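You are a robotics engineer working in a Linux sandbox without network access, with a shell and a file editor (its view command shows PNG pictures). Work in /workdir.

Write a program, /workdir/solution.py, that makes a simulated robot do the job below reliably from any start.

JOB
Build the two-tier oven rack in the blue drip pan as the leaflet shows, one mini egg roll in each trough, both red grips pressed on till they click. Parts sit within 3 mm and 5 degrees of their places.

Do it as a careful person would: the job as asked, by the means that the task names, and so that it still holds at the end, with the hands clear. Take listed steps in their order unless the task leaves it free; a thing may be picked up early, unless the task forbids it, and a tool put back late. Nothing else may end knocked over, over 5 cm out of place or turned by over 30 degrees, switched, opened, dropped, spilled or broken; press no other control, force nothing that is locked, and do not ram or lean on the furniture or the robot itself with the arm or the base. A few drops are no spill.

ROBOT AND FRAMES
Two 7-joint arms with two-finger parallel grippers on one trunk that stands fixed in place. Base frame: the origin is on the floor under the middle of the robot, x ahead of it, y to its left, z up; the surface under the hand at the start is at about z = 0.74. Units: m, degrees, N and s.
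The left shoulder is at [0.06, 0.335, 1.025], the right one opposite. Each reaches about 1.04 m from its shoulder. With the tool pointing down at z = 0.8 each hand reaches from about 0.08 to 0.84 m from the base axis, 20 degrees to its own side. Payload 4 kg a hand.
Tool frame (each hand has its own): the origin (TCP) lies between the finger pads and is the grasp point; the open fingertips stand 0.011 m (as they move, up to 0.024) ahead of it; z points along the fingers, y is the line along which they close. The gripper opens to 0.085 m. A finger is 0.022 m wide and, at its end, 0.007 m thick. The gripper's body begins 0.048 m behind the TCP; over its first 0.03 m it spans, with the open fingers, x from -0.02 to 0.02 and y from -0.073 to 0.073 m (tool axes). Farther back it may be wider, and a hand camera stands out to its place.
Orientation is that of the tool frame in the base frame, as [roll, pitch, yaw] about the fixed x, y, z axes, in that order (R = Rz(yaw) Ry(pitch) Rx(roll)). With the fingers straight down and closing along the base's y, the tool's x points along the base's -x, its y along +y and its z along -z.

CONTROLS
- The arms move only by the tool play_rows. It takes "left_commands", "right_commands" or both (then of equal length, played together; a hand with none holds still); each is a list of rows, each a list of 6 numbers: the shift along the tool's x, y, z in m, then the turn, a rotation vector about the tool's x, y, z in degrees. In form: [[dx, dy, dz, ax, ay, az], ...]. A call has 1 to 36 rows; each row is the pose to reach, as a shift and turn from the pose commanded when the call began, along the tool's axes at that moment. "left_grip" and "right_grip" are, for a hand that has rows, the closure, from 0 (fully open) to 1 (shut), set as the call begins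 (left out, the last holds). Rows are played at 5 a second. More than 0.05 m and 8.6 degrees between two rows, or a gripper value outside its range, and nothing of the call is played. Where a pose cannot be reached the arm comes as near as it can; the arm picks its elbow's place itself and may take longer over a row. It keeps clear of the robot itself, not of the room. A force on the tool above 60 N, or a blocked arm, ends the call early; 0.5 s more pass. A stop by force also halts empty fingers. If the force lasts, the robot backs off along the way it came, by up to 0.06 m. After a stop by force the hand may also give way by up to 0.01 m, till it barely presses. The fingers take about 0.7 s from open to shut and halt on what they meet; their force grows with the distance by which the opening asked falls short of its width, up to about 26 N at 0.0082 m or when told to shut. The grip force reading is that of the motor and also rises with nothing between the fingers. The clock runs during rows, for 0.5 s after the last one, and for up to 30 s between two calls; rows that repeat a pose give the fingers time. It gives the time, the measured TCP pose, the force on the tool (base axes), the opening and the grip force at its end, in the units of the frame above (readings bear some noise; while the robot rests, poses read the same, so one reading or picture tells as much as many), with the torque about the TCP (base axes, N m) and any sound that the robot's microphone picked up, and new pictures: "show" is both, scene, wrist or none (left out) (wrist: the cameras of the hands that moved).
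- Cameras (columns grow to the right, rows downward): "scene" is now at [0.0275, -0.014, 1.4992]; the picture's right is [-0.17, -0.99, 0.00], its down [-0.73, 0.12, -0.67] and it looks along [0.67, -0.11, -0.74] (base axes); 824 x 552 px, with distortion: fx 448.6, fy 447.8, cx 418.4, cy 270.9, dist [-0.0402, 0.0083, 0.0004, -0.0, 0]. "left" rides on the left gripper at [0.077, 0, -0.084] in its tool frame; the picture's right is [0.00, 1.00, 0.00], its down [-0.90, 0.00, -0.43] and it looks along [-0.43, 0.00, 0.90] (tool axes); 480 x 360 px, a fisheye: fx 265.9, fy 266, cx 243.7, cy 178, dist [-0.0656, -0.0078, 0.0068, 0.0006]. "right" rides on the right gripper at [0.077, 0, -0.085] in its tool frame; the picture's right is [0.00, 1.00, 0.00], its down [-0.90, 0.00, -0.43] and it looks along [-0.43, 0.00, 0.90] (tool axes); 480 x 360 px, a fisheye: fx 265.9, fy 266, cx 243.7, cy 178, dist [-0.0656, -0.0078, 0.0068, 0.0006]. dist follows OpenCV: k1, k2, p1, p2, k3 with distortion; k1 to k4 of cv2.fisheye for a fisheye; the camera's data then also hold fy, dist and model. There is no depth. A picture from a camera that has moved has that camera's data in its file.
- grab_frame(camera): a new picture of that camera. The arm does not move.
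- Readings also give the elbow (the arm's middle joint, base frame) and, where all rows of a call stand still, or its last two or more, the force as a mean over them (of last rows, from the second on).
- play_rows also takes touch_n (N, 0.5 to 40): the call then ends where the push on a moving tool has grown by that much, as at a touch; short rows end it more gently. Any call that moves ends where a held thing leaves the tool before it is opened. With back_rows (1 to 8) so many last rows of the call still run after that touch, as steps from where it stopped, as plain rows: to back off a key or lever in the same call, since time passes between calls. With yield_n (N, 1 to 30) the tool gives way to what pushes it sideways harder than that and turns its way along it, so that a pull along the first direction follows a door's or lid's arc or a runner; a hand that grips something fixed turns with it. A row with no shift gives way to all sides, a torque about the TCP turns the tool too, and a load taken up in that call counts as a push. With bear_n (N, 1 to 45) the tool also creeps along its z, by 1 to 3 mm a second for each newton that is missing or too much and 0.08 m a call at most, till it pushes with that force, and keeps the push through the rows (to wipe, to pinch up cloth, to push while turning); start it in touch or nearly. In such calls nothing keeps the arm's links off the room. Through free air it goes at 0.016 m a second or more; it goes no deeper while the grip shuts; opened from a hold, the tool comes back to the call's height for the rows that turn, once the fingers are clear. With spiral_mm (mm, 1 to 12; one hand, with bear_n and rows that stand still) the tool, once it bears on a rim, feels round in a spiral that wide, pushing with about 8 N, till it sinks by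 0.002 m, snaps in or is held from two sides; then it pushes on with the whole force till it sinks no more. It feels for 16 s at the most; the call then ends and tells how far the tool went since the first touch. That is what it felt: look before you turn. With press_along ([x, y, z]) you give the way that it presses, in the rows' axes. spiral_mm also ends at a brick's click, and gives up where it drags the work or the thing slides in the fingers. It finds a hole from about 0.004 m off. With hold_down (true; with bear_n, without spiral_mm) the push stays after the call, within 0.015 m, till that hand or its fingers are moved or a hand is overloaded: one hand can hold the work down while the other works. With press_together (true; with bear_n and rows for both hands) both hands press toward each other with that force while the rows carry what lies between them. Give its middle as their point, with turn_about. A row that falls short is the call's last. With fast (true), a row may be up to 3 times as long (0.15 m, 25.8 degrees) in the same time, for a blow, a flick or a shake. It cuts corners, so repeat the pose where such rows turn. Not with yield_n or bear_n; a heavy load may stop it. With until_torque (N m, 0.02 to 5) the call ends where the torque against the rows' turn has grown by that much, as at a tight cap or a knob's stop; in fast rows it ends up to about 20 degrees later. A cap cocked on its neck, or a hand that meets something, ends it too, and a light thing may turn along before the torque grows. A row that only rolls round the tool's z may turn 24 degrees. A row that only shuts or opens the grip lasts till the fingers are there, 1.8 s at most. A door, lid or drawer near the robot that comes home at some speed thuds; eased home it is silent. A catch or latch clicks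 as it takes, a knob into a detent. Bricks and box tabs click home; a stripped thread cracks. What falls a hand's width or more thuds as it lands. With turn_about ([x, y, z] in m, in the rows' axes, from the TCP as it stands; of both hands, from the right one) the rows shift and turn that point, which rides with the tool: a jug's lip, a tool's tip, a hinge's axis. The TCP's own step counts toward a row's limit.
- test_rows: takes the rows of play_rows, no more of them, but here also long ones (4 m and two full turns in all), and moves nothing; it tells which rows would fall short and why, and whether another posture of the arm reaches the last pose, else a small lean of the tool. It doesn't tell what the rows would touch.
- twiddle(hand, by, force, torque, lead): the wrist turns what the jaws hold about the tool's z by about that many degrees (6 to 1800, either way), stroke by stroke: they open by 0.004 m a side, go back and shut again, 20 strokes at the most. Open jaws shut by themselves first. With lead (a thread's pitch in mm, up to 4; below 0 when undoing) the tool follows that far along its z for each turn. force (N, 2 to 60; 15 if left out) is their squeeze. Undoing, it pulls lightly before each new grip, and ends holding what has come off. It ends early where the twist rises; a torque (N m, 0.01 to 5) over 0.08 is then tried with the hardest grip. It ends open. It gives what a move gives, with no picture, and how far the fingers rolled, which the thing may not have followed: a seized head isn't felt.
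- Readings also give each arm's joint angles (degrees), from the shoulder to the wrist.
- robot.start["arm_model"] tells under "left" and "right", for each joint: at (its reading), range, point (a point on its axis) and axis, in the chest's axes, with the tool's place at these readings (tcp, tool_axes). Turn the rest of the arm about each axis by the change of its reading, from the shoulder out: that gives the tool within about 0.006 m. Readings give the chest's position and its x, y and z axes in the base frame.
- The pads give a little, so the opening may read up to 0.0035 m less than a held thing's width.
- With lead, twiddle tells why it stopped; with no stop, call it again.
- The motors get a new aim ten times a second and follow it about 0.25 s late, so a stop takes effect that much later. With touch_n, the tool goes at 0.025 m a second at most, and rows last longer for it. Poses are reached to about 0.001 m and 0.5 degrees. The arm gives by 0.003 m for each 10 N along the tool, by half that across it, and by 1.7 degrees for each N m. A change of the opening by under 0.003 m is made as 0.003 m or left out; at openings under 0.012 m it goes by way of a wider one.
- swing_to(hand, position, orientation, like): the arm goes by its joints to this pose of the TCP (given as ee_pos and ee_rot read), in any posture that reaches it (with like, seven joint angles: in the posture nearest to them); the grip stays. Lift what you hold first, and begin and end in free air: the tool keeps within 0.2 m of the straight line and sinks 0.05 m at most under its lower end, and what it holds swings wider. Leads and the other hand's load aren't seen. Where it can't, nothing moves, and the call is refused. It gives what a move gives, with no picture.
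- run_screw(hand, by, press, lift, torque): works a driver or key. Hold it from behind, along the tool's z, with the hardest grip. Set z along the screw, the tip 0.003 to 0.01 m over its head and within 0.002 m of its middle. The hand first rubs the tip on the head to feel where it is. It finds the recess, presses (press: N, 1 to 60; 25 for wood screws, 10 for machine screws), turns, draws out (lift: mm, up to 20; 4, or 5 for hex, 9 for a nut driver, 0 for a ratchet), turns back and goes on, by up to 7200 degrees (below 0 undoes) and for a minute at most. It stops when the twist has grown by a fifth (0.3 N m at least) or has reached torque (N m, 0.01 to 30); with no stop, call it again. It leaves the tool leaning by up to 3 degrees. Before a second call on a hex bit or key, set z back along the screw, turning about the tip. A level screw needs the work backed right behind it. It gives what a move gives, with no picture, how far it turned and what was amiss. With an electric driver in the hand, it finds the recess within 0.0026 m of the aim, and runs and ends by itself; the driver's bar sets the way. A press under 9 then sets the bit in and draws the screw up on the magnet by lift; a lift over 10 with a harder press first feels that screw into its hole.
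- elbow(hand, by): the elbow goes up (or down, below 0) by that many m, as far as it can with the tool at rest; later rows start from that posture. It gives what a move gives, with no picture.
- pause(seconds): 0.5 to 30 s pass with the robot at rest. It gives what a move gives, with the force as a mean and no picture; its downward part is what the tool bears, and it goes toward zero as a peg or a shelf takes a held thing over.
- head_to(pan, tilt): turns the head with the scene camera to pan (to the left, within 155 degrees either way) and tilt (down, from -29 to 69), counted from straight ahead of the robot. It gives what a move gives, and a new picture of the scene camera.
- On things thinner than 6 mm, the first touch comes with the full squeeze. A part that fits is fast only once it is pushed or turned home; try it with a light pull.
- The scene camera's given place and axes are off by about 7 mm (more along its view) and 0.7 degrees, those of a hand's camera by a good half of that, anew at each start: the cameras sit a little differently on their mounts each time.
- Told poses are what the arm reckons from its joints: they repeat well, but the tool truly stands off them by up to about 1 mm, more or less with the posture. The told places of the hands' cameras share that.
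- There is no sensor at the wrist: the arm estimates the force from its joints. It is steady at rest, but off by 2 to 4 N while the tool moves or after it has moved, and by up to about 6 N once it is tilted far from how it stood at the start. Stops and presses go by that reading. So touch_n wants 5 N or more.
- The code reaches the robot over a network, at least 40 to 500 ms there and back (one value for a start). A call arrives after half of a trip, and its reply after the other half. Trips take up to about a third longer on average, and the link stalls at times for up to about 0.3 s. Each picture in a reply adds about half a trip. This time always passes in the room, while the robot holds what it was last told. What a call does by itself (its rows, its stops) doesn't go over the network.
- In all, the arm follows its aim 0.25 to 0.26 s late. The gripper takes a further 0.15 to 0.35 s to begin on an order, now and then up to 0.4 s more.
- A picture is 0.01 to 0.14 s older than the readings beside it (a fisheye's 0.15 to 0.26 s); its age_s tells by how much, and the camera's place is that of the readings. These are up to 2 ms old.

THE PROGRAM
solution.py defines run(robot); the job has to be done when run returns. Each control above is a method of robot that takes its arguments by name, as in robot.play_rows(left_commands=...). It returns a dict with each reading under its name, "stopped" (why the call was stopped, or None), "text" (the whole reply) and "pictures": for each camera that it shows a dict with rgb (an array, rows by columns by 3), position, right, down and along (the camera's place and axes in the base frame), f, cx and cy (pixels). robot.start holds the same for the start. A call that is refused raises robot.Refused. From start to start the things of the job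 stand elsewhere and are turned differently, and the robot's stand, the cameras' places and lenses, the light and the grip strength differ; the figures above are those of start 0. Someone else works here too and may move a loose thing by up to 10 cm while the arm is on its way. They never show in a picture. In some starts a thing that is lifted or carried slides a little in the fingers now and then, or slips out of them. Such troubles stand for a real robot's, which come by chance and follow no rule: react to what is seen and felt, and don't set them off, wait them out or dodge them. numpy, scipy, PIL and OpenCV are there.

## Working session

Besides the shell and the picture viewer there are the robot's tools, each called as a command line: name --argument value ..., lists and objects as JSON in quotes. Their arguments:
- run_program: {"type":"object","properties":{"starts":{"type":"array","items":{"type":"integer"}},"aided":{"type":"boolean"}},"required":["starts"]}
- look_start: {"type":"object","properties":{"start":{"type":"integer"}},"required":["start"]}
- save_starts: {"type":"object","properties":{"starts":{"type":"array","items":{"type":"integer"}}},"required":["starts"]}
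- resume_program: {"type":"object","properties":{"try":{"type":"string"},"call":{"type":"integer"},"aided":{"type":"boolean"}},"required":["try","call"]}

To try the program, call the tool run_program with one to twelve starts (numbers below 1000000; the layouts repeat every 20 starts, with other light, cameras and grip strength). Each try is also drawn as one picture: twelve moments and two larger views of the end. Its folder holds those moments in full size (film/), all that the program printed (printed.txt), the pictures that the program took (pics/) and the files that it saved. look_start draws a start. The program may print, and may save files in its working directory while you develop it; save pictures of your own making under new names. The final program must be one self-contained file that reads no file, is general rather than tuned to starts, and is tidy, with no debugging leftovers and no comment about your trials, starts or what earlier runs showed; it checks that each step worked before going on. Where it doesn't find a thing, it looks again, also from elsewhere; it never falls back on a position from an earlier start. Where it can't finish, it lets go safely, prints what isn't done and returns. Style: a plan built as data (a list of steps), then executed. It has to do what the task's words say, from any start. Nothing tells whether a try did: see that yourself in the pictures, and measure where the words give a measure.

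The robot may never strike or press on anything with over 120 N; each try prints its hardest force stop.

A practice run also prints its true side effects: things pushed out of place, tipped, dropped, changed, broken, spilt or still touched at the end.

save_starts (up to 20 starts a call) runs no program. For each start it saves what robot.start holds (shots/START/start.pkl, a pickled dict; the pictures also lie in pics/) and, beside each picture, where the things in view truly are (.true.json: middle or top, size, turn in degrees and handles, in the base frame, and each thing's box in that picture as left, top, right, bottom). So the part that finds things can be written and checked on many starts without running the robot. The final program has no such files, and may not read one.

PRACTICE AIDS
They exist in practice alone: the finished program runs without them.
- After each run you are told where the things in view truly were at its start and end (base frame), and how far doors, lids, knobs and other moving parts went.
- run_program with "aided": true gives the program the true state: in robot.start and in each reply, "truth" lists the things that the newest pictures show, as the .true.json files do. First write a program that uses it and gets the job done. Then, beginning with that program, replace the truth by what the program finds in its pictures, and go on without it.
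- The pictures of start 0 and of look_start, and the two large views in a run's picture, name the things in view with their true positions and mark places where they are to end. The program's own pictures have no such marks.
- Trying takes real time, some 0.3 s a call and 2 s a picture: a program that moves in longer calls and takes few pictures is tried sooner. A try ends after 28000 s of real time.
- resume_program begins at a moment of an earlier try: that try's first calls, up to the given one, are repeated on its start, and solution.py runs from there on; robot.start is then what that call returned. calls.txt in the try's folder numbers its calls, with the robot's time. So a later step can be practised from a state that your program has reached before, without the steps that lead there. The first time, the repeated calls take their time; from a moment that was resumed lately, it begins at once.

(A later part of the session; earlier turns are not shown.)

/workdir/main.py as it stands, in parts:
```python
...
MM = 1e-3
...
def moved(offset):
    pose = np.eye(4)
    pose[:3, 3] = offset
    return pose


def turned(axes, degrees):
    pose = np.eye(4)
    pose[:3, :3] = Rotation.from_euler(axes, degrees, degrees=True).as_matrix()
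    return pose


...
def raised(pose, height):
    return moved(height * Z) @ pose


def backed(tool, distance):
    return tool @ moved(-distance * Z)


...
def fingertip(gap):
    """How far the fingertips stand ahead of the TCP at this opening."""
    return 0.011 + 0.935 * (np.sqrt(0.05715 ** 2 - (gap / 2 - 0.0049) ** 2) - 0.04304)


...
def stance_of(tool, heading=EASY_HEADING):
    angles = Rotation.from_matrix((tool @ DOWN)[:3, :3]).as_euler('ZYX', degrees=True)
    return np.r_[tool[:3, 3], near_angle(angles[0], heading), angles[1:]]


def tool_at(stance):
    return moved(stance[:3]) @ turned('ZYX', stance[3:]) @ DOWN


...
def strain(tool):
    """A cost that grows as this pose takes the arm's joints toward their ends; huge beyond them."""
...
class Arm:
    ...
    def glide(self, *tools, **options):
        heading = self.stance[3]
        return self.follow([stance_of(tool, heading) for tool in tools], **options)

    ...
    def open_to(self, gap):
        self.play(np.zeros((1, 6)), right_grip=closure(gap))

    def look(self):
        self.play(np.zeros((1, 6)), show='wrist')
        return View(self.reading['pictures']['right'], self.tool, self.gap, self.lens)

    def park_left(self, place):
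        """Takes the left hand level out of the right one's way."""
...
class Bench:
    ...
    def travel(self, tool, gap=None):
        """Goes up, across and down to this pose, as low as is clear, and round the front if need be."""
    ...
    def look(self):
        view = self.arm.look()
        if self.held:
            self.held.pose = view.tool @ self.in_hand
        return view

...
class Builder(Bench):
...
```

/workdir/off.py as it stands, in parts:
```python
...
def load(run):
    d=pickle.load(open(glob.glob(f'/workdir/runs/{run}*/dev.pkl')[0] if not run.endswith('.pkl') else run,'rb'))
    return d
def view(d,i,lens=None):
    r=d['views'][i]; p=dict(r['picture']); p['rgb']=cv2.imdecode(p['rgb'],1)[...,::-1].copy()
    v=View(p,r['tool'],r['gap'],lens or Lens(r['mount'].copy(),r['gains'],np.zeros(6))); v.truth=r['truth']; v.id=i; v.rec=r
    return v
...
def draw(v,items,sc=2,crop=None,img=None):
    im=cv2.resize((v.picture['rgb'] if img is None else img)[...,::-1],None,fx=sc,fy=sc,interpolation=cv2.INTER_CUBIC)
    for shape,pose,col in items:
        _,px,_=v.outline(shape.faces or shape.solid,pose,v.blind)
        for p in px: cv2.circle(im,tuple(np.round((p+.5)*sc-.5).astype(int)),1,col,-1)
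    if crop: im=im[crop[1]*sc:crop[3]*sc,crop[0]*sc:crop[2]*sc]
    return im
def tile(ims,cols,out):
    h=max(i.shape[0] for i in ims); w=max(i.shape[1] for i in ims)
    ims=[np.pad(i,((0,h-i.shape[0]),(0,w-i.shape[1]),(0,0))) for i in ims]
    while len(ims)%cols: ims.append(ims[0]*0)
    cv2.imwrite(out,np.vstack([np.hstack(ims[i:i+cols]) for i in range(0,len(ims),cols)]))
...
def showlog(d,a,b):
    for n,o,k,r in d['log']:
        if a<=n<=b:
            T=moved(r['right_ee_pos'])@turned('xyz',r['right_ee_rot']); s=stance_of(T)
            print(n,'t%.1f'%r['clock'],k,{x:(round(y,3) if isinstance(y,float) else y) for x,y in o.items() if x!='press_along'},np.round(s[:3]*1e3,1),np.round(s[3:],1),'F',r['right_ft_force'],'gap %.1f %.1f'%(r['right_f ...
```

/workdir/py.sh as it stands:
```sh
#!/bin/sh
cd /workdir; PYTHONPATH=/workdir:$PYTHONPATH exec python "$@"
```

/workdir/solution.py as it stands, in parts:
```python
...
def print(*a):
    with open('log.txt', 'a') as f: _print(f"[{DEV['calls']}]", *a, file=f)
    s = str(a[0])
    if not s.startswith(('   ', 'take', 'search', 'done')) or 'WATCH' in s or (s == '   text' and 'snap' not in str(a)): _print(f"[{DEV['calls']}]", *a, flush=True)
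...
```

```bash
cd /workdir && for s in 2 3 4; do echo == $s; grep -E "egg roll|WATCH" runs/021_start$s/log.txt | grep -vE "fit egg|done" | cut -c1-150 | sed 's/  */ /g' | awk '/take/{printf "%s %s %s | ", $9,$10,$11} !/take/{print}' ; done; cat > tmp/u2.py <<'EOF'
from off import *
d=load('021_start0'); showlog(d,79,84); showlog(d,113,118)
EOF
./py.sh tmp/u2.py
```

```text
== 2
[39] search egg roll 8 missing 0
0.19 0.77 -162.16 | [60] load egg roll (-0.2 -0.7 1.3|-0.0 t4) gap 25.6 F 1.1
0.14 0.77 -163.46 | [73] load egg roll (-0.0 0.1 -0.3|0.1 t0) gap 25.6 F 0.7
0.09 0.77 -163.51 | [86] load egg roll (-1.0 -0.4 -0.3|0.2 t1) gap 25.6 F 0.5
0.04 0.77 -164. | [99] load egg roll (0.1 0.5 2.7|1.0 t6) gap 26.0 F 0.3
0.15 0.78 -162.3 | [252] load egg roll (1.1 0.7 131.8|-0.2 t10) gap 26.0 F 0.0
0.11 0.78 -164.51 | [265] load egg roll (-0.0 -0.2 0.0|-0.1 t1) gap 24.3 F 2.3
0.06 0.77 -162.98 | [278] load egg roll (0.3 -0.4 -0.2|0.3 t0) gap 25.3 F 0.8
0.01 0.77 -163.47 | [291] load egg roll (-0.4 0.0 -0.7|-0.2 t0) gap 25.6 F 1.0
== 3
[39] search egg roll 8 missing 0
0.18 0.77 -183.6 | [60] load egg roll (0.5 -0.1 3.7|-0.9 t5) gap 26.4 F 1.0
0.13 0.77 -184.65 | [73] load egg roll (0.2 0.4 -0.2|0.0 t0) gap 26.4 F 1.0
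0.19 0.77 -184.3 | [86] load egg roll (0.5 -0.1 -0.5|0.3 t0) gap 25.6 F 0.3
0.08 0.77 -184.69 | [99] load egg roll (0.6 0.6 1.0|0.4 t4) gap 25.6 F 0.3
0.13 0.77 -183.81 | [257] load egg roll (0.4 0.5 -0.4|-0.0 t1) gap 24.0 F 1.8
0.03 0.78 -185.31 | [270] load egg roll (0.3 0.4 1.1|0.9 t5) gap 26.0 F 1.0
0.08 0.77 -183.96 | [283] load egg roll (0.0 -0.3 -0.3|0.4 t1) gap 26.4 F 0.5
0.03 0.77 -184.42 | [296] load egg roll (0.2 -0.1 -0.6|0.0 t0) gap 25.2 F 0.5
== 4
[39] search egg roll 8 missing 0
0.23 0.77 -177.64 | [60] load egg roll (0.1 -0.1 -0.2|0.2 t3) gap 25.5 F 1.1
0.18 0.77 -176.32 | [73] load egg roll (0.9 -0.2 3.8|2.0 t15) gap 25.5 F 1.2
0.13 0.77 -176.26 | [86] load egg roll (0.9 -0.4 2.6|1.2 t10) gap 26.0 F 0.2
0.22 0.77 -175.11 | [99] load egg roll (1.5 -0.1 4.6|0.3 t10) gap 26.0 F 1.3
0.07 0.78 -176.18 | [251] WATCH blue drip pan [0.684, -0.207, 0.749] -91.0 0
[251] WATCH black lower rack [0.685, -0.21, 0.767] 89.0 0
[251] WATCH silver upper rack [0.687, -0.223, 0.853] 89.0 8
[251] WATCH rack leg [0.742, -0.316, 0.794] -139.0 9
[251] WATCH rack leg [0.745, -0.112, 0.793] -144.0 0
[251] WATCH rack leg [0.629, -0.109, 0.793] 126.0 0
[251] WATCH rack leg [0.626, -0.313, 0.794] 131.0 9
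[251] WATCH red grip [0.69, -0.127, 0.889] -91.0 14
[251] load egg roll (0.1 -0.4 3.4|0.1 t10) gap 25.2 F 0.2
[254] WATCH silver upper rack [0.685, -0.215, 0.845] 89.0 4
[254] WATCH red grip [0.687, -0.117, 0.873] -91.0 4
[254] load egg roll (0.3 -0.4 3.1|-0.1 t25) gap 25.5 F 0.7
[257] load egg roll (0.5 0.1 3.5|0.3 t29) gap 25.5 F 0.7
[259] load egg roll (0.4 0.9 3.5|0.1 t25) gap 25.5 F 1.1
[261] load egg roll (0.4 0.5 3.7|0.1 t25) gap 25.5 F 1.0
[263] load egg roll (0.4 0.1 3.3|0.1 t25) gap 25.5 F 1.0
[265] load egg roll (-0.1 -0.4 3.3|0.0 t24) gap 25.5 F 1.0
[269] egg roll into the upper trough at -66 mm: the arm did not get there
79 t197.6 12 {'right_grip': 0.577} [631.1 122.8 826.8] [-175.2   14.8   -7.2] F [0.3, 0.0, 0.0] gap 36.0 0.0 
80 t198.6 1 {'show': 'wrist'} [631.  122.9 826.8] [-175.2   14.8   -7.2] F [0.2, 0.0, 0.0] gap 36.0 0.1 
81 t200.0 2 {} [636.4 125.  812.6] [-175.2   14.8   -7.2] F [-0.1, 0.3, -0.2] gap 36.0 0.0 
82 t202.6 9 {'touch_n': 9} [646.4 131.  774.3] [-175.2   14.8   -7.2] F [-0.8, -1.5, 1.4] gap 36.0 0.2 
83 t204.8 1 {'right_grip': 0.7} [646.4 130.9 774.7] [-175.2   14.8   -7.2] F [-0.9, -1.0, 1.2] gap 26.0 0.1 stopped in row 1 (right hand): the held 
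84 t207.2 7 {'right_grip': 0.577} [632.2 121.9 826.2] [-175.2   14.8   -7.2] F [-0.2, -0.4, 0.9] gap 36.0 0.0 
113 t273.6 13 {'right_grip': 0.577} [636.6  88.5 826.8] [-171.6   14.8    7.2] F [-0.6, 1.1, 0.1] gap 36.0 0.1 
114 t274.6 1 {'show': 'wrist'} [636.5  88.5 826.8] [-171.6   14.8    7.2] F [-0.5, 1.1, 0.2] gap 36.0 0.1 
115 t276.0 2 {} [640.   86.4 812.4] [-171.1   14.8    7.2] F [-1.6, -1.1, -0.4] gap 36.0 0.0 
116 t278.6 9 {'touch_n': 9} [650.4  82.8 773.8] [-171.    14.8    7.2] F [0.3, 0.0, 1.3] gap 36.0 0.1 
117 t280.8 1 {'right_grip': 0.7} [650.6  82.4 774. ] [-171.1   14.8    7.3] F [0.4, 0.0, 1.5] gap 28.0 1.1 stopped in row 1 (right hand): the held 
118 t283.1 7 {'right_grip': 0.577} [636.4  86.9 827. ] [-171.1   14.8    7.2] F [-0.1, 0.7, -0.4] gap 36.4 0.1 
```

```bash
cd /workdir && cat > tmp/u3.py <<'EOF'
from off import *
d=load('016_start1'); e=load('021_start0'); f=load('021_start4')
ims=[draw(view(x,i),[],3,(150,60,340,330)) for x,i in ((d,64),(d,97),(e,73),(e,125),(f,99),(e,119))]
tile(ims,3,'tmp/a.png')
EOF
./py.sh tmp/u3.py
```

```text
(no output)
```

View /workdir/tmp/a.png

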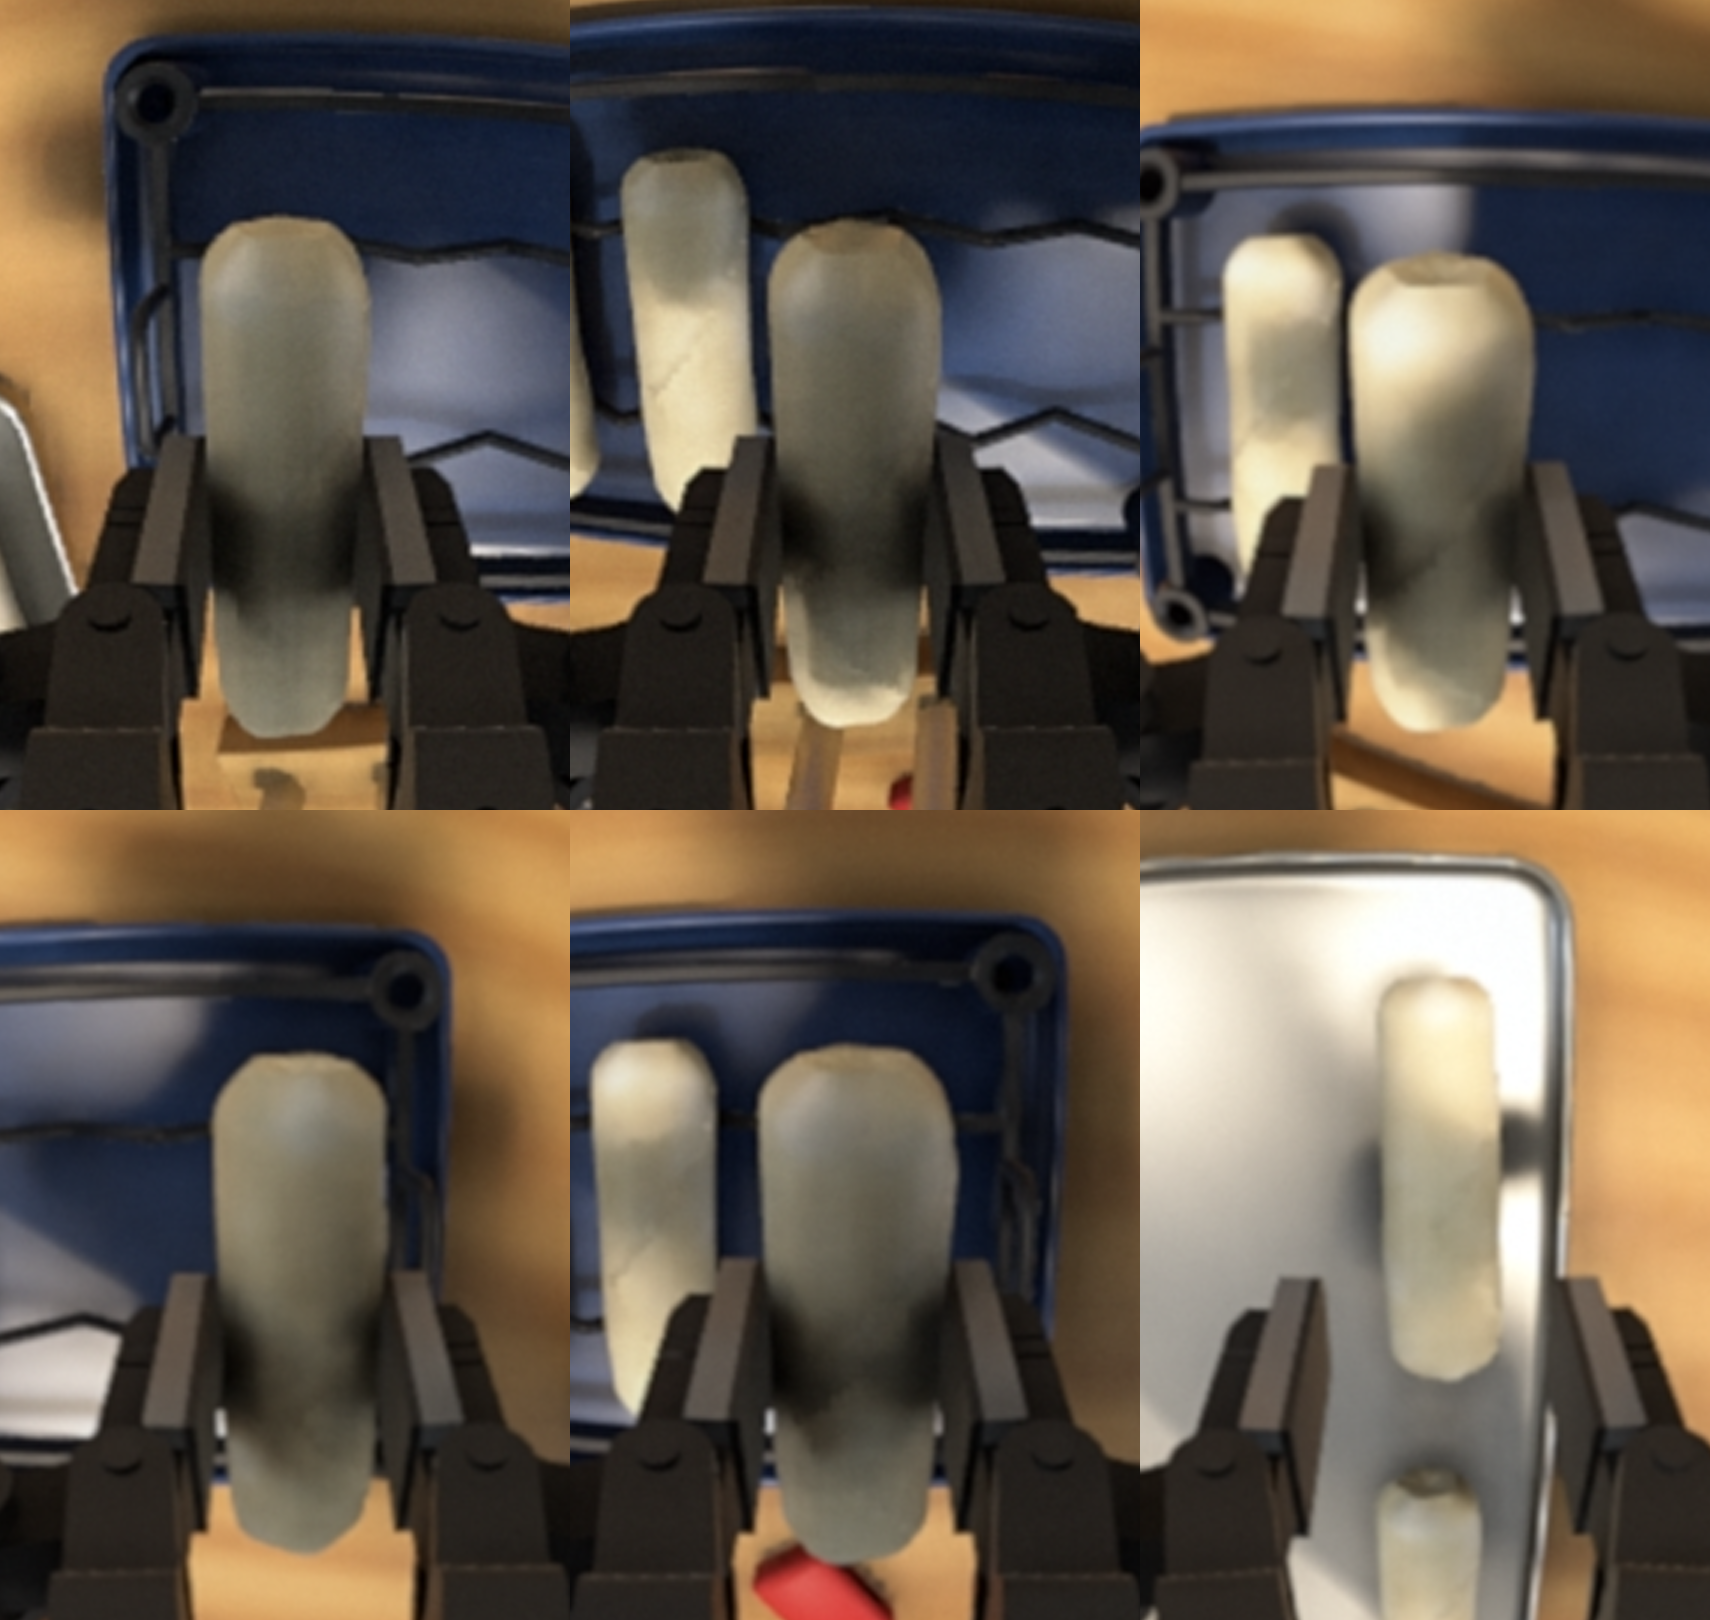

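```bash
cd /workdir && cat > exp_roll.py <<'EOF'

import pickle
def run(robot):
    b = Builder(robot); arm = b.arm; arm.park_left(np.array([0.35, 0.5]))
    rng = np.random.default_rng(int(robot.start['right_ee_pos'][0] * 1e4)); rec = []
    rolls = [t for t in robot.start['truth'] if t['name'] == 'mini egg roll']
    def refresh(t):
        arm.look(); L = [u for u in arm.reading['truth'] if u['name'] == 'mini egg roll']
        u = min(L, key=lambda u: norm(np.array(u['centre']) - t['centre']))
        return u, sum(norm(np.array(u['centre']) - v['centre']) < .042 for v in L) == 1
    for k, t in enumerate(rolls):
        l0 = 20 if t['centre'][0] > .6 else 0
        top = lambda t: backed(tool_at([*t['centre'], t['yaw'] - 180, l0, 0]), .07)
        b.travel(top(t), .036); t, ok = refresh(t); bad = 0
        for rep in range(30):
            if not ok or bad > 2: break
            c = dict(asked=rng.choice([25.5, 24.3, 22.5]), pre=rng.choice([0, 1]), depth=rng.choice([2, 5, 8]), tilt=rng.choice([0, 10]), along=rng.choice([0, 20]), lean=l0 + rng.choice([0, 12]))
            tool = backed(tool_at([*t['centre'], t['yaw'] - 180, 0, 0]) @ moved([c['along'] * MM, 0, 0]) @ turned('x', c['tilt']) @ turned('y', c['lean']), fingertip(.026) - c['depth'] * MM)
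            if strain(tool) > 100: tool = backed(tool_at([*t['centre'], t['yaw'] - 180, 0, 0]) @ moved([c['along'] * MM, 0, 0]) @ turned('x', c['tilt']) @ turned('y', -c['lean']), fingertip(.026) - c['depth'] * MM)
            s = stance_of(tool)
            if s[4] < -1: tool = backed(tool_at([*t['centre'], t['yaw'] - 180, 0, 0]) @ moved([c['along'] * MM, 0, 0]) @ turned('x', c['tilt']) @ turned('y', -c['lean']), fingertip(.026) - c['depth'] * MM)
            if rep == 0 or c0.get('re'): arm.glide(raised(tool, .03))
            arm.glide(tool, stride=.01); left = False
            try:
                if c['pre']: arm.open_to(.029)
                arm.open_to(c['asked'] * MM)
            except Trouble: left = True
            c.update(k=k, rep=rep, left=left, gap=arm.gap * 1e3, F=arm.squeeze, spin=t['tilt'], bad=bad, ft=arm.reading['right_ft_force']); rec.append(c); c0 = c
            arm.open_to(.036)
            if left or arm.squeeze > 6.5 or c['F'] > 6.5 or c['gap'] < c['asked'] - 2.2:
                arm.glide(top(t)); u, ok = refresh(t); c.update(re=1, d=(np.array(u['centre']) - t['centre']) * 1e3, after=u['tilt']); t = u; bad += 1
        arm.glide(top(t))
    pickle.dump(rec, open('rec.pkl', 'wb')); print(len(rec), sum(c.get('re', 0) for c in rec))
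EOF
cat main.py exp_roll.py > solution.py; python -c "import solution"
```

```text
(no output)
```

run_program --starts '[0,1,3]' --aided true

```text
start 0: the program crashed; ended at 10 s after 3 calls; force stops 0; side effects: none; picture: runs/022_start0/film.png
truly, at the start (base frame, m): blue drip pan middle [0.626, -0.146, 0.749], turned -76.0 degrees; black lower rack middle [0.457, -0.426, 0.763], turned -94.0 degrees; silver upper rack middle [0.653, -0.443, 0.762], turned -95.0 degrees; rack leg middle [0.479, -0.093, 0.783], turned -99.0 degrees; rack leg middle [0.473, -0.132, 0.783], turned -99.0 degrees; rack leg middle [0.466, -0.172, 0.783], turned -99.0 degrees; rack leg middle [0.459, -0.211, 0.783], turned -99.0 degrees; mini egg roll middle [0.518, 0.224, 0.757], turned 7.0 degrees; mini egg roll middle [0.524, 0.172, 0.757], turned 7.0 degrees; mini egg roll middle [0.53, 0.121, 0.757], turned 7.0 degrees; mini egg roll middle [0.536, 0.069, 0.757], turned 7.0 degrees; mini egg roll middle [0.637, 0.238, 0.757], turned 7.0 degrees; mini egg roll middle [0.643, 0.186, 0.757], turned 7.0 degrees; mini egg roll middle [0.649, 0.134, 0.757], turned 7.0 degrees; mini egg roll middle [0.655, 0.083, 0.757], turned 7.0 degrees; red grip middle [0.39, -0.178, 0.748], turned 45.0 degrees
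truly, at the end (base frame, m): blue drip pan middle [0.626, -0.146, 0.749], turned -76.0 degrees; black lower rack middle [0.457, -0.426, 0.763], turned -94.0 degrees; silver upper rack middle [0.653, -0.443, 0.762], turned -95.0 degrees; rack leg middle [0.479, -0.093, 0.783], turned -99.0 degrees; rack leg middle [0.473, -0.132, 0.783], turned -99.0 degrees; rack leg middle [0.466, -0.172, 0.783], turned -99.0 degrees; rack leg middle [0.459, -0.211, 0.783], turned -99.0 degrees; mini egg roll middle [0.518, 0.224, 0.757], turned 7.0 degrees; mini egg roll middle [0.524, 0.172, 0.757], turned 7.0 degrees; mini egg roll middle [0.53, 0.121, 0.757], turned 7.0 degrees; mini egg roll middle [0.536, 0.069, 0.757], turned 7.0 degrees; mini egg roll middle [0.637, 0.238, 0.757], turned 7.0 degrees; mini egg roll middle [0.643, 0.186, 0.757], turned 7.0 degrees; mini egg roll middle [0.649, 0.134, 0.757], turned 7.0 degrees; mini egg roll middle [0.655, 0.083, 0.757], turned 7.0 degrees; red grip middle [0.39, -0.178, 0.748], turned 45.0 degrees
Traceback (most recent call last):
  File "solution.py", line 561, in play
    self.reading = self.robot.play_rows(**{side + '_commands': np.array(rows, float).tolist()}, **options)
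                   ~~~~~~~~~~~~~~~~~~~~^^^^^^^^^^^^^^^^^^^^^^^^^^^^^^^^^^^^^^^^^^^^^^^^^^^^^^^^^^^^^^^^^^^
Refused: row 1 steps farther than a row can; nothing moved

During handling of the above exception, another exception occurred:

Traceback (most recent call last):
  File "solution.py", line 1120, in run
    b.travel(top(t), .036); t, ok = refresh(t); bad = 0
    ~~~~~~~~^^^^^^^^^^^^^^
  File "solution.py", line 689, in travel
    self.arm.follow([*best[1], end], **({'right_grip': closure(gap)} if gap else {}))
    ~~~~~~~~~~~~~~~^^^^^^^^^^^^^^^^^^^^^^^^^^^^^^^^^^^^^^^^^^^^^^^^^^^^^^^^^^^^^^^^^^
  File "solution.py", line 580, in follow
    if self.play(rows, **options):
       ~~~~~~~~~^^^^^^^^^^^^^^^^^
  File "solution.py", line 563, in play
    raise Trouble(f'a move was refused: {refusal}')
<run_path>.Trouble: a move was refused: row 1 steps farther than a row can; nothing moved

start 1: the program ran to its end; ended at 715 s after 552 calls; force stops 0; side effects: mini roll1 broken; mini roll4 broken; mini roll5 broken; mini roll7 broken; picture: runs/022_start1/film.png
truly, at the start (base frame, m): blue drip pan middle [0.633, -0.178, 0.749], turned -99.0 degrees; black lower rack middle [0.463, -0.472, 0.763], turned -85.0 degrees; silver upper rack middle [0.702, -0.498, 0.762], turned -1.0 degrees; rack leg middle [0.482, -0.081, 0.783], turned -86.0 degrees; rack leg middle [0.485, -0.121, 0.783], turned -86.0 degrees; rack leg middle [0.487, -0.161, 0.783], turned -86.0 degrees; rack leg middle [0.49, -0.201, 0.783], turned -86.0 degrees; mini egg roll middle [0.446, 0.166, 0.757], turned -1.0 degrees; mini egg roll middle [0.445, 0.114, 0.757], turned -1.0 degrees; mini egg roll middle [0.445, 0.062, 0.757], turned -1.0 degrees; mini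 egg roll middle [0.444, 0.01, 0.757], turned -1.0 degrees; mini egg roll middle [0.566, 0.164, 0.757], turned -1.0 degrees; mini egg roll middle [0.565, 0.112, 0.757], turned -1.0 degrees; mini egg roll middle [0.565, 0.06, 0.757], turned -1.0 degrees; mini egg roll middle [0.564, 0.008, 0.757], turned -1.0 degrees; red grip middle [0.409, -0.196, 0.748], turned 124.0 degrees
truly, at the end (base frame, m): blue drip pan middle [0.633, -0.178, 0.749], turned -99.0 degrees; black lower rack middle [0.463, -0.472, 0.763], turned -85.0 degrees; silver upper rack middle [0.702, -0.498, 0.762], turned -1.0 degrees; rack leg middle [0.482, -0.081, 0.783], turned -86.0 degrees; rack leg middle [0.485, -0.121, 0.783], turned -86.0 degrees; rack leg middle [0.487, -0.161, 0.783], turned -86.0 degrees; rack leg middle [0.49, -0.201, 0.783], turned -86.0 degrees; mini egg roll middle [0.447, 0.163, 0.757], turned -1.0 degrees; mini egg roll middle [0.445, 0.098, 0.755], turned -1.0 degrees; mini egg roll middle [0.446, 0.062, 0.758], turned -1.0 degrees; mini egg roll middle [0.444, 0.008, 0.757], turned -1.0 degrees; mini egg roll middle [0.567, 0.162, 0.757], turned -1.0 degrees; mini egg roll middle [0.564, 0.092, 0.755], turned -1.0 degrees; mini egg roll middle [0.566, 0.06, 0.758], turned -1.0 degrees; mini egg roll middle [0.564, 0.005, 0.757], turned -1.0 degrees; red grip middle [0.409, -0.196, 0.748], turned 124.0 degrees
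140 15

start 3: the program ran to its end; ended at 641 s after 520 calls; force stops 0; side effects: mini roll0 broken; mini roll1 broken; mini roll3 broken; mini roll4 broken; mini roll6 broken; mini roll7 broken; picture: runs/022_start3/film.png
truly, at the start (base frame, m): blue drip pan middle [0.54, -0.193, 0.749], turned -94.0 degrees; black lower rack middle [0.354, -0.491, 0.763], turned 115.0 degrees; silver upper rack middle [0.545, -0.485, 0.762], turned -90.0 degrees; rack leg middle [0.374, -0.063, 0.783], turned -93.0 degrees; rack leg middle [0.372, -0.103, 0.783], turned -93.0 degrees; rack leg middle [0.37, -0.143, 0.783], turned -93.0 degrees; rack leg middle [0.367, -0.183, 0.783], turned -93.0 degrees; mini egg roll middle [0.383, 0.187, 0.757], turned -4.0 degrees; mini egg roll middle [0.379, 0.135, 0.757], turned -4.0 degrees; mini egg roll middle [0.376, 0.084, 0.757], turned -4.0 degrees; mini egg roll middle [0.372, 0.032, 0.757], turned -4.0 degrees; mini egg roll middle [0.503, 0.179, 0.757], turned -4.0 degrees; mini egg roll middle [0.499, 0.127, 0.757], turned -4.0 degrees; mini egg roll middle [0.495, 0.075, 0.757], turned -4.0 degrees; mini egg roll middle [0.492, 0.023, 0.757], turned -4.0 degrees; red grip middle [0.36, -0.269, 0.748], turned 63.0 degrees
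truly, at the end (base frame, m): blue drip pan middle [0.54, -0.193, 0.749], turned -94.0 degrees; black lower rack middle [0.354, -0.491, 0.763], turned 115.0 degrees; silver upper rack middle [0.545, -0.485, 0.762], turned -90.0 degrees; rack leg middle [0.374, -0.063, 0.783], turned -93.0 degrees; rack leg middle [0.372, -0.103, 0.783], turned -93.0 degrees; rack leg middle [0.37, -0.143, 0.783], turned -93.0 degrees; rack leg middle [0.367, -0.183, 0.783], turned -93.0 degrees; mini egg roll middle [0.383, 0.186, 0.757], turned -4.0 degrees; mini egg roll middle [0.379, 0.122, 0.754], turned -4.0 degrees; mini egg roll middle [0.375, 0.082, 0.757], turned -5.0 degrees; mini egg roll middle [0.372, 0.032, 0.757], turned -4.0 degrees; mini egg roll middle [0.503, 0.164, 0.756], turned -2.0 degrees; mini egg roll middle [0.499, 0.127, 0.757], turned -4.0 degrees; mini egg roll middle [0.495, 0.075, 0.757], turned -4.0 degrees; mini egg roll middle [0.493, 0.022, 0.757], turned -4.0 degrees; red grip middle [0.36, -0.269, 0.748], turned 63.0 degrees
133 7
```

```bash
cd /workdir && cat > tmp/u4.py <<'EOF'
import pickle,glob,sys,numpy as np
np.set_printoptions(suppress=True,precision=0)
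R=[dict(c,run=f[5:15]) for p in sys.argv[1:] for f in sorted(glob.glob(f'runs/{p}*/rec.pkl')) for c in pickle.load(open(f,'rb'))]
keys=[k for k in R[0] if k not in('k','rep','left','gap','F','spin','bad','ft','run','re','d','after')]
for c in R:
    if c.get('re'): print(c['run'],c['k'],c['rep'],*[f'{k}={c[k]}' for k in keys],'L' if c['left'] else '-','%.1f/%.1f'%(c['gap'],c['F']),'spin',c['spin'],'->',c['after'],c['d'],'bad',c['bad'])
G=[c for c in R if c['bad']==0]
for k in keys:
    print(k,*['%s: %d+%d/%d'%(v,sum(c.get('re',0) for c in G if c[k]==v),sum(c['gap']<c['asked']-.7 and not c.get('re') for c in G if c[k]==v),sum(c[k]==v for c in G)) for v in sorted({c[k] for c in G})])
for a in sorted({c['asked'] for c in G}):
  for p in sorted({c['pre'] for c in G}):
    print(a,p,*sorted('%.1f/%.1f'%(c['gap'],c['F']) for c in G if c['asked']==a and c['pre']==p and not c.get('re')))
EOF
python tmp/u4.py 022
```

```text
022_start1 0 0 asked=24.3 pre=1 depth=5 tilt=10 along=20 lean=12 L 32.5/1.3 spin 0 -> 0 [ 0. -1.  0.] bad 0
022_start1 0 18 asked=24.3 pre=1 depth=2 tilt=10 along=20 lean=0 L 33.3/0.9 spin 0 -> 0 [ 1. -1.  0.] bad 1
022_start1 1 11 asked=22.5 pre=0 depth=2 tilt=10 along=20 lean=12 L 23.7/3.0 spin 0 -> 0 [-1. -1.  0.] bad 0
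022_start1 1 14 asked=22.5 pre=0 depth=2 tilt=10 along=0 lean=0 L 23.1/3.8 spin 0 -> 0 [0. 0. 0.] bad 1
022_start1 1 18 asked=22.5 pre=1 depth=5 tilt=10 along=0 lean=0 - 22.4/7.3 spin 0 -> 70 [  0. -15.  -2.] bad 2
022_start1 3 3 asked=22.5 pre=1 depth=8 tilt=0 along=0 lean=12 L 31.7/1.5 spin 0 -> 23 [-1.  0.  0.] bad 0
022_start1 3 10 asked=24.3 pre=0 depth=5 tilt=0 along=0 lean=12 L 34.1/0.0 spin 23 -> 23 [ 0. -1.  0.] bad 1
022_start1 3 12 asked=24.3 pre=0 depth=8 tilt=0 along=0 lean=0 L 34.1/0.1 spin 23 -> 23 [0. 0. 0.] bad 2
022_start1 4 0 asked=24.3 pre=0 depth=5 tilt=10 along=0 lean=12 - 22.4/6.8 spin 0 -> 0 [0. 0. 0.] bad 0
022_start1 4 2 asked=22.5 pre=0 depth=8 tilt=0 along=20 lean=0 - 20.8/23.9 spin 0 -> 0 [ 0. -1.  0.] bad 1
022_start1 5 0 asked=24.3 pre=0 depth=5 tilt=10 along=0 lean=0 - 23.1/7.7 spin 0 -> 0 [ 0. -1.  0.] bad 0
022_start1 5 12 asked=24.3 pre=0 depth=2 tilt=10 along=20 lean=12 L 24.4/2.1 spin 0 -> 0 [-1.  0.  0.] bad 1
022_start1 5 17 asked=22.5 pre=0 depth=5 tilt=10 along=20 lean=12 - 21.6/21.8 spin 0 -> 88 [ -1. -19.  -2.] bad 2
022_start1 7 5 asked=24.3 pre=0 depth=8 tilt=10 along=20 lean=0 L 34.1/0.0 spin 0 -> 0 [ 1. -1.  0.] bad 0
022_start1 7 13 asked=24.3 pre=1 depth=8 tilt=0 along=0 lean=12 L 25.5/5.4 spin 0 -> 23 [-2. -1.  0.] bad 1
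022_start3 0 3 asked=22.5 pre=1 depth=5 tilt=0 along=20 lean=0 - 22.4/10.0 spin 0 -> 0 [ 0. -1.  0.] bad 0
022_start3 1 5 asked=22.5 pre=1 depth=2 tilt=10 along=0 lean=12 L 22.8/0.5 spin 0 -> 50 [ 0. -5. -2.] bad 0
022_start3 1 11 asked=22.5 pre=0 depth=2 tilt=10 along=20 lean=0 - 22.0/11.9 spin 50 -> 111 [ 0. -8. -1.] bad 1
022_start3 3 5 asked=22.5 pre=0 depth=2 tilt=0 along=0 lean=12 - 21.2/19.8 spin 0 -> 0 [0. 0. 0.] bad 0
022_start3 4 0 asked=24.3 pre=1 depth=2 tilt=10 along=20 lean=0 L 24.8/0.1 spin 0 -> 68 [  0. -15.  -1.] bad 0
022_start3 6 11 asked=22.5 pre=1 depth=8 tilt=0 along=0 lean=0 - 22.0/12.2 spin 0 -> 23 [0. 0. 0.] bad 0
022_start3 7 28 asked=22.5 pre=0 depth=8 tilt=0 along=20 lean=12 L 22.0/0.1 spin 0 -> 0 [ 1. -1.  0.] bad 0
asked 22.5: 7+0/28 24.3: 5+5/33 25.5: 0+1/22
pre 0: 6+3/43 1: 6+3/40
depth 2: 4+1/26 5: 4+2/27 8: 4+3/30
tilt 0: 5+5/46 10: 7+1/37
along 0: 6+4/39 20: 6+2/44
lean 0: 5+3/44 12: 7+3/39
22.5 0 23.1/0.8 23.1/2.1 23.1/2.4 23.2/1.9 23.2/2.1 23.2/2.8 23.2/2.8 23.2/3.3 23.6/2.3 23.6/2.7 23.6/2.8
22.5 1 23.1/2.6 23.1/2.8 23.1/3.4 23.2/2.1 23.2/2.4 23.2/2.6 23.2/3.0 23.2/3.2 23.6/2.6 23.6/2.7
24.3 0 23.2/3.2 23.6/2.0 24.0/2.4 24.4/0.7 24.4/1.3 24.4/1.3 24.4/1.4 24.4/1.4 24.4/1.4 24.4/1.4 24.4/1.7 24.4/1.7 24.7/0.5 24.8/1.0 24.8/1.2 24.8/2.0
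24.3 1 23.2/2.4 23.2/3.1 23.6/1.8 24.0/1.9 24.0/2.0 24.0/2.6 24.4/1.2 24.4/1.3 24.4/1.5 24.8/1.0 24.8/1.6 24.8/1.8
25.5 0 24.4/3.5 25.2/0.7 25.2/1.0 25.5/1.0 25.6/0.7 25.6/1.4 26.0/0.0 26.0/0.6 26.0/0.9 26.0/1.3
25.5 1 25.2/0.4 25.5/0.7 25.6/0.4 25.6/0.7 25.6/0.9 25.6/1.1 25.6/1.2 25.6/1.3 26.0/0.5 26.0/1.1 26.4/0.8 26.4/1.1
```

```bash
cd /workdir && tail -3 runs/022_start0/calls.txt | cut -c1-400; cat > exp_roll.py <<'EOF'

import pickle
_play = Arm.play
def play(self, rows, side='right', **o):
    try: return _play(self, rows, side, **o)
    finally:
        for l in self.reading['text'].split('\n'):
            if 'reach' in l: print(l[:300], self.reading['right_joint angles'], self.reading['right_ee_pos'])
Arm.play = play
def run(robot):
    b = Builder(robot); arm = b.arm; arm.park_left(np.array([0.35, 0.5]))
    rng = np.random.default_rng(int(robot.start['right_ee_pos'][0] * 1e4)); rec = []
    rolls = [t for t in robot.start['truth'] if t['name'] == 'mini egg roll']
    b.travel(tool_at([.5, -.15, 1., -170, 0, 0]))
    def refresh(p):
        arm.look(); L = [u for u in arm.reading['truth'] if u['name'] == 'mini egg roll']
        u = min(L, key=lambda u: norm(np.array(u['centre']) - p))
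        return u, sum(norm(np.array(u['centre']) - v['centre']) < .042 for v in L) == 1
    for k, t in enumerate(rolls):
        l0 = 20 if t['centre'][0] > .6 else 5
        at = lambda t, d: backed(tool_at([*t['centre'], t['yaw'] - 180, l0, 0]), fingertip(.026) - d * MM)
        b.travel(at(t, -60), .036); t, ok = refresh(t['centre']); bad = 0
        for rep in range(6):
            if not ok or bad > 1: break
            c = dict(asked=[25, 24.3, 23.5][(k + rep) % 3], pre=rng.choice([0, 1]), speed=rng.choice([1, 2.5])); left = False; s = []
            try:
                if c['pre']:
                    arm.glide(at(t, 3), stride=.015); arm.open_to(.0282)
                arm.glide(at(t, -14), stride=.015); arm.open_to(c['asked'] * MM); g0 = arm.gap * 1e3
                f0 = arm.reading['right_ft_force'][2]
                arm.glide(at(t, 8), stride=c['speed'] * MM); c.update(gap=arm.gap * 1e3, F=arm.squeeze, fz=round(arm.reading['right_ft_force'][2] - f0, 1), g0=g0)
                T = at(t, 8); arm.glide(raised(T, .04), stride=.012); arm.glide(moved([0, -.08, .04]) @ T, raised(T, .04))
                u, _ = refresh(np.array(t['centre']) + [0, 0, .04]); c.update(sag=(np.array(u['centre']) - t['centre'] - [0, 0, .04]) * 1e3, t2=u['tilt'], g2=arm.gap * 1e3, F2=arm.squeeze)
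                arm.glide(raised(T, .001), stride=.01)
            except Trouble as e: left = True; c.update(gap=arm.gap * 1e3, F=arm.squeeze)
            c.update(k=k, rep=rep, left=left, spin=t['tilt'], bad=bad); rec.append(c)
            arm.open_to(.036)
            if left or c['F'] > 5 or abs(c['sag']).max() > 2.5:
                arm.glide(at(t, -60)); t, ok = refresh(t['centre']); bad += left or c['F'] > 5
        arm.glide(at(t, -60))
    pickle.dump(rec, open('rec.pkl', 'wb')); print(len(rec))
EOF
cat main.py exp_roll.py > solution.py; python -c "import solution"
```

```text
1 3.0 s play_rows
2 9.3 s play_rows
```

run_program --starts '[0,1]' --aided true

```text
start 0: the program ran to its end; ended at 709 s after 373 calls; force stops 0; side effects: none; picture: runs/023_start0/film.png
truly, at the start (base frame, m): blue drip pan middle [0.626, -0.146, 0.749], turned -76.0 degrees; black lower rack middle [0.457, -0.426, 0.763], turned -94.0 degrees; silver upper rack middle [0.653, -0.443, 0.762], turned -95.0 degrees; rack leg middle [0.479, -0.093, 0.783], turned -99.0 degrees; rack leg middle [0.473, -0.132, 0.783], turned -99.0 degrees; rack leg middle [0.466, -0.172, 0.783], turned -99.0 degrees; rack leg middle [0.459, -0.211, 0.783], turned -99.0 degrees; mini egg roll middle [0.518, 0.224, 0.757], turned 7.0 degrees; mini egg roll middle [0.524, 0.172, 0.757], turned 7.0 degrees; mini egg roll middle [0.53, 0.121, 0.757], turned 7.0 degrees; mini egg roll middle [0.536, 0.069, 0.757], turned 7.0 degrees; mini egg roll middle [0.637, 0.238, 0.757], turned 7.0 degrees; mini egg roll middle [0.643, 0.186, 0.757], turned 7.0 degrees; mini egg roll middle [0.649, 0.134, 0.757], turned 7.0 degrees; mini egg roll middle [0.655, 0.083, 0.757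], turned 7.0 degrees; red grip middle [0.39, -0.178, 0.748], turned 45.0 degrees
truly, at the end (base frame, m): blue drip pan middle [0.626, -0.146, 0.749], turned -76.0 degrees; black lower rack middle [0.457, -0.426, 0.763], turned -94.0 degrees; silver upper rack middle [0.653, -0.443, 0.762], turned -95.0 degrees; rack leg middle [0.479, -0.093, 0.783], turned -99.0 degrees; rack leg middle [0.473, -0.132, 0.783], turned -99.0 degrees; rack leg middle [0.466, -0.172, 0.783], turned -99.0 degrees; rack leg middle [0.459, -0.211, 0.783], turned -99.0 degrees; mini egg roll middle [0.52, 0.224, 0.757], turned 7.0 degrees; mini egg roll middle [0.528, 0.174, 0.757], turned 7.0 degrees; mini egg roll middle [0.536, 0.124, 0.757], turned 7.0 degrees; mini egg roll middle [0.542, 0.073, 0.757], turned 7.0 degrees; mini egg roll middle [0.661, 0.245, 0.757], turned 14.0 degrees; mini egg roll middle [0.645, 0.171, 0.758], turned 7.0 degrees; mini egg roll middle [0.65, 0.134, 0.757], turned 7.0 degrees; mini egg roll middle [0.68, 0.091, 0.757], turned 7.0 degrees; red grip middle [0.39, -0.178, 0.748], turned 45.0 degrees
right hand out of reach, approached as far as the arm can: row 12 (row 12: joint 4 at its end (1 is at the shoulder); short by 0.019 m and 0.0 degrees) [50.9, 66.9, -22.8, 2.1, 25.9, 107.5, -43.4] [0.5094, 0.204, 0.9998]
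right hand out of reach, approached as far as the arm can: row 1 (row 1: joint 4 at its end (1 is at the shoulder); short by 0.01 m and 0.0 degrees) [49.7, 86.3, 15.0, 1.2, -1.1, 77.8, -43.6] [0.6424, 0.2414, 0.7722]
right hand out of reach, approached as far as the arm can: row 2 (row 2: joint 4 at its end (1 is at the shoulder); short by 0.01 m and 1.0 degrees) [49.7, 83.5, 29.6, 2.0, -16.5, 79.4, -42.3] [0.6426, 0.2404, 0.8012]
right hand out of reach, approached as far as the arm can: row 2 (row 2: joint 4 at its end (1 is at the shoulder); short by 0.011 m and 1.0 degrees) [50.0, 85.2, 46.3, 1.5, -32.7, 78.5, -42.6] [0.6452, 0.2409, 0.7814]
right hand out of reach, approached as far as the arm can: row 6 (row 6: joint 4 at its end (1 is at the shoulder); short by 0.007 m and 0.0 degrees) [49.8, 82.6, 47.8, 2.4, -34.4, 80.5, -41.7] [0.6465, 0.2347, 0.8111]
right hand out of reach, approached as far as the arm can: row 9 (row 9: joint 4 at its end (1 is at the shoulder); short by 0.003 m and 1.0 degrees) [50.7, 84.9, 74.0, 1.7, -60.5, 79.5, -42.6] [0.6434, 0.2412, 0.7855]
right hand out of reach, approached as far as the arm can: row 2 (row 2: joint 4 at its end (1 is at the shoulder); short by 0.01 m and 0.0 degrees) [50.5, 84.3, 73.8, 1.7, -60.5, 79.9, -42.4] [0.6445, 0.2403, 0.7923]
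right hand out of reach, approached as far as the arm can: row 5 (row 5: joint 4 at its end (1 is at the shoulder); short by 0.01 m and 0.0 degrees) [50.4, 82.7, 73.2, 2.5, -59.8, 81.1, -41.0] [0.6489, 0.2334, 0.812]
right hand out of reach, approached as far as the arm can: row 4 (row 4: joint 4 at its end (1 is at the shoulder); short by 0.009 m and 0.0 degrees) [50.2, 84.5, 72.9, 1.6, -59.6, 79.5, -42.2] [0.6476, 0.239, 0.7903]
36

start 1: the program ran to its end; ended at 409 s after 252 calls; force stops 0; side effects: none; picture: runs/023_start1/film.png
truly, at the start (base frame, m): blue drip pan middle [0.633, -0.178, 0.749], turned -99.0 degrees; black lower rack middle [0.463, -0.472, 0.763], turned -85.0 degrees; silver upper rack middle [0.702, -0.498, 0.762], turned -1.0 degrees; rack leg middle [0.482, -0.081, 0.783], turned -86.0 degrees; rack leg middle [0.485, -0.121, 0.783], turned -86.0 degrees; rack leg middle [0.487, -0.161, 0.783], turned -86.0 degrees; rack leg middle [0.49, -0.201, 0.783], turned -86.0 degrees; mini egg roll middle [0.446, 0.166, 0.757], turned -1.0 degrees; mini egg roll middle [0.445, 0.114, 0.757], turned -1.0 degrees; mini egg roll middle [0.445, 0.062, 0.757], turned -1.0 degrees; mini egg roll middle [0.444, 0.01, 0.757], turned -1.0 degrees; mini egg roll middle [0.566, 0.164, 0.757], turned -1.0 degrees; mini egg roll middle [0.565, 0.112, 0.757], turned -1.0 degrees; mini egg roll middle [0.565, 0.06, 0.757], turned -1.0 degrees; mini egg roll middle [0.564, 0.008, 0.757], turned -1.0 degrees; red grip middle [0.409, -0.196, 0.748], turned 124.0 degrees
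truly, at the end (base frame, m): blue drip pan middle [0.633, -0.178, 0.749], turned -99.0 degrees; black lower rack middle [0.463, -0.472, 0.763], turned -85.0 degrees; silver upper rack middle [0.702, -0.498, 0.762], turned -1.0 degrees; rack leg middle [0.482, -0.081, 0.783], turned -86.0 degrees; rack leg middle [0.485, -0.121, 0.783], turned -86.0 degrees; rack leg middle [0.487, -0.161, 0.783], turned -86.0 degrees; rack leg middle [0.49, -0.201, 0.783], turned -86.0 degrees; mini egg roll middle [0.45, 0.167, 0.757], turned 0.0 degrees; mini egg roll middle [0.449, 0.116, 0.757], turned -1.0 degrees; mini egg roll middle [0.445, 0.037, 0.757], turned -1.0 degrees; mini egg roll middle [0.445, 0.01, 0.757], turned -1.0 degrees; mini egg roll middle [0.569, 0.163, 0.757], turned -6.0 degrees; mini egg roll middle [0.571, 0.111, 0.757], turned -1.0 degrees; mini egg roll middle [0.565, 0.035, 0.757], turned -1.0 degrees; mini egg roll middle [0.565, 0.008, 0.757], turned -1.0 degrees; red grip middle [0.409, -0.196, 0.748], turned 124.0 degrees
23
```

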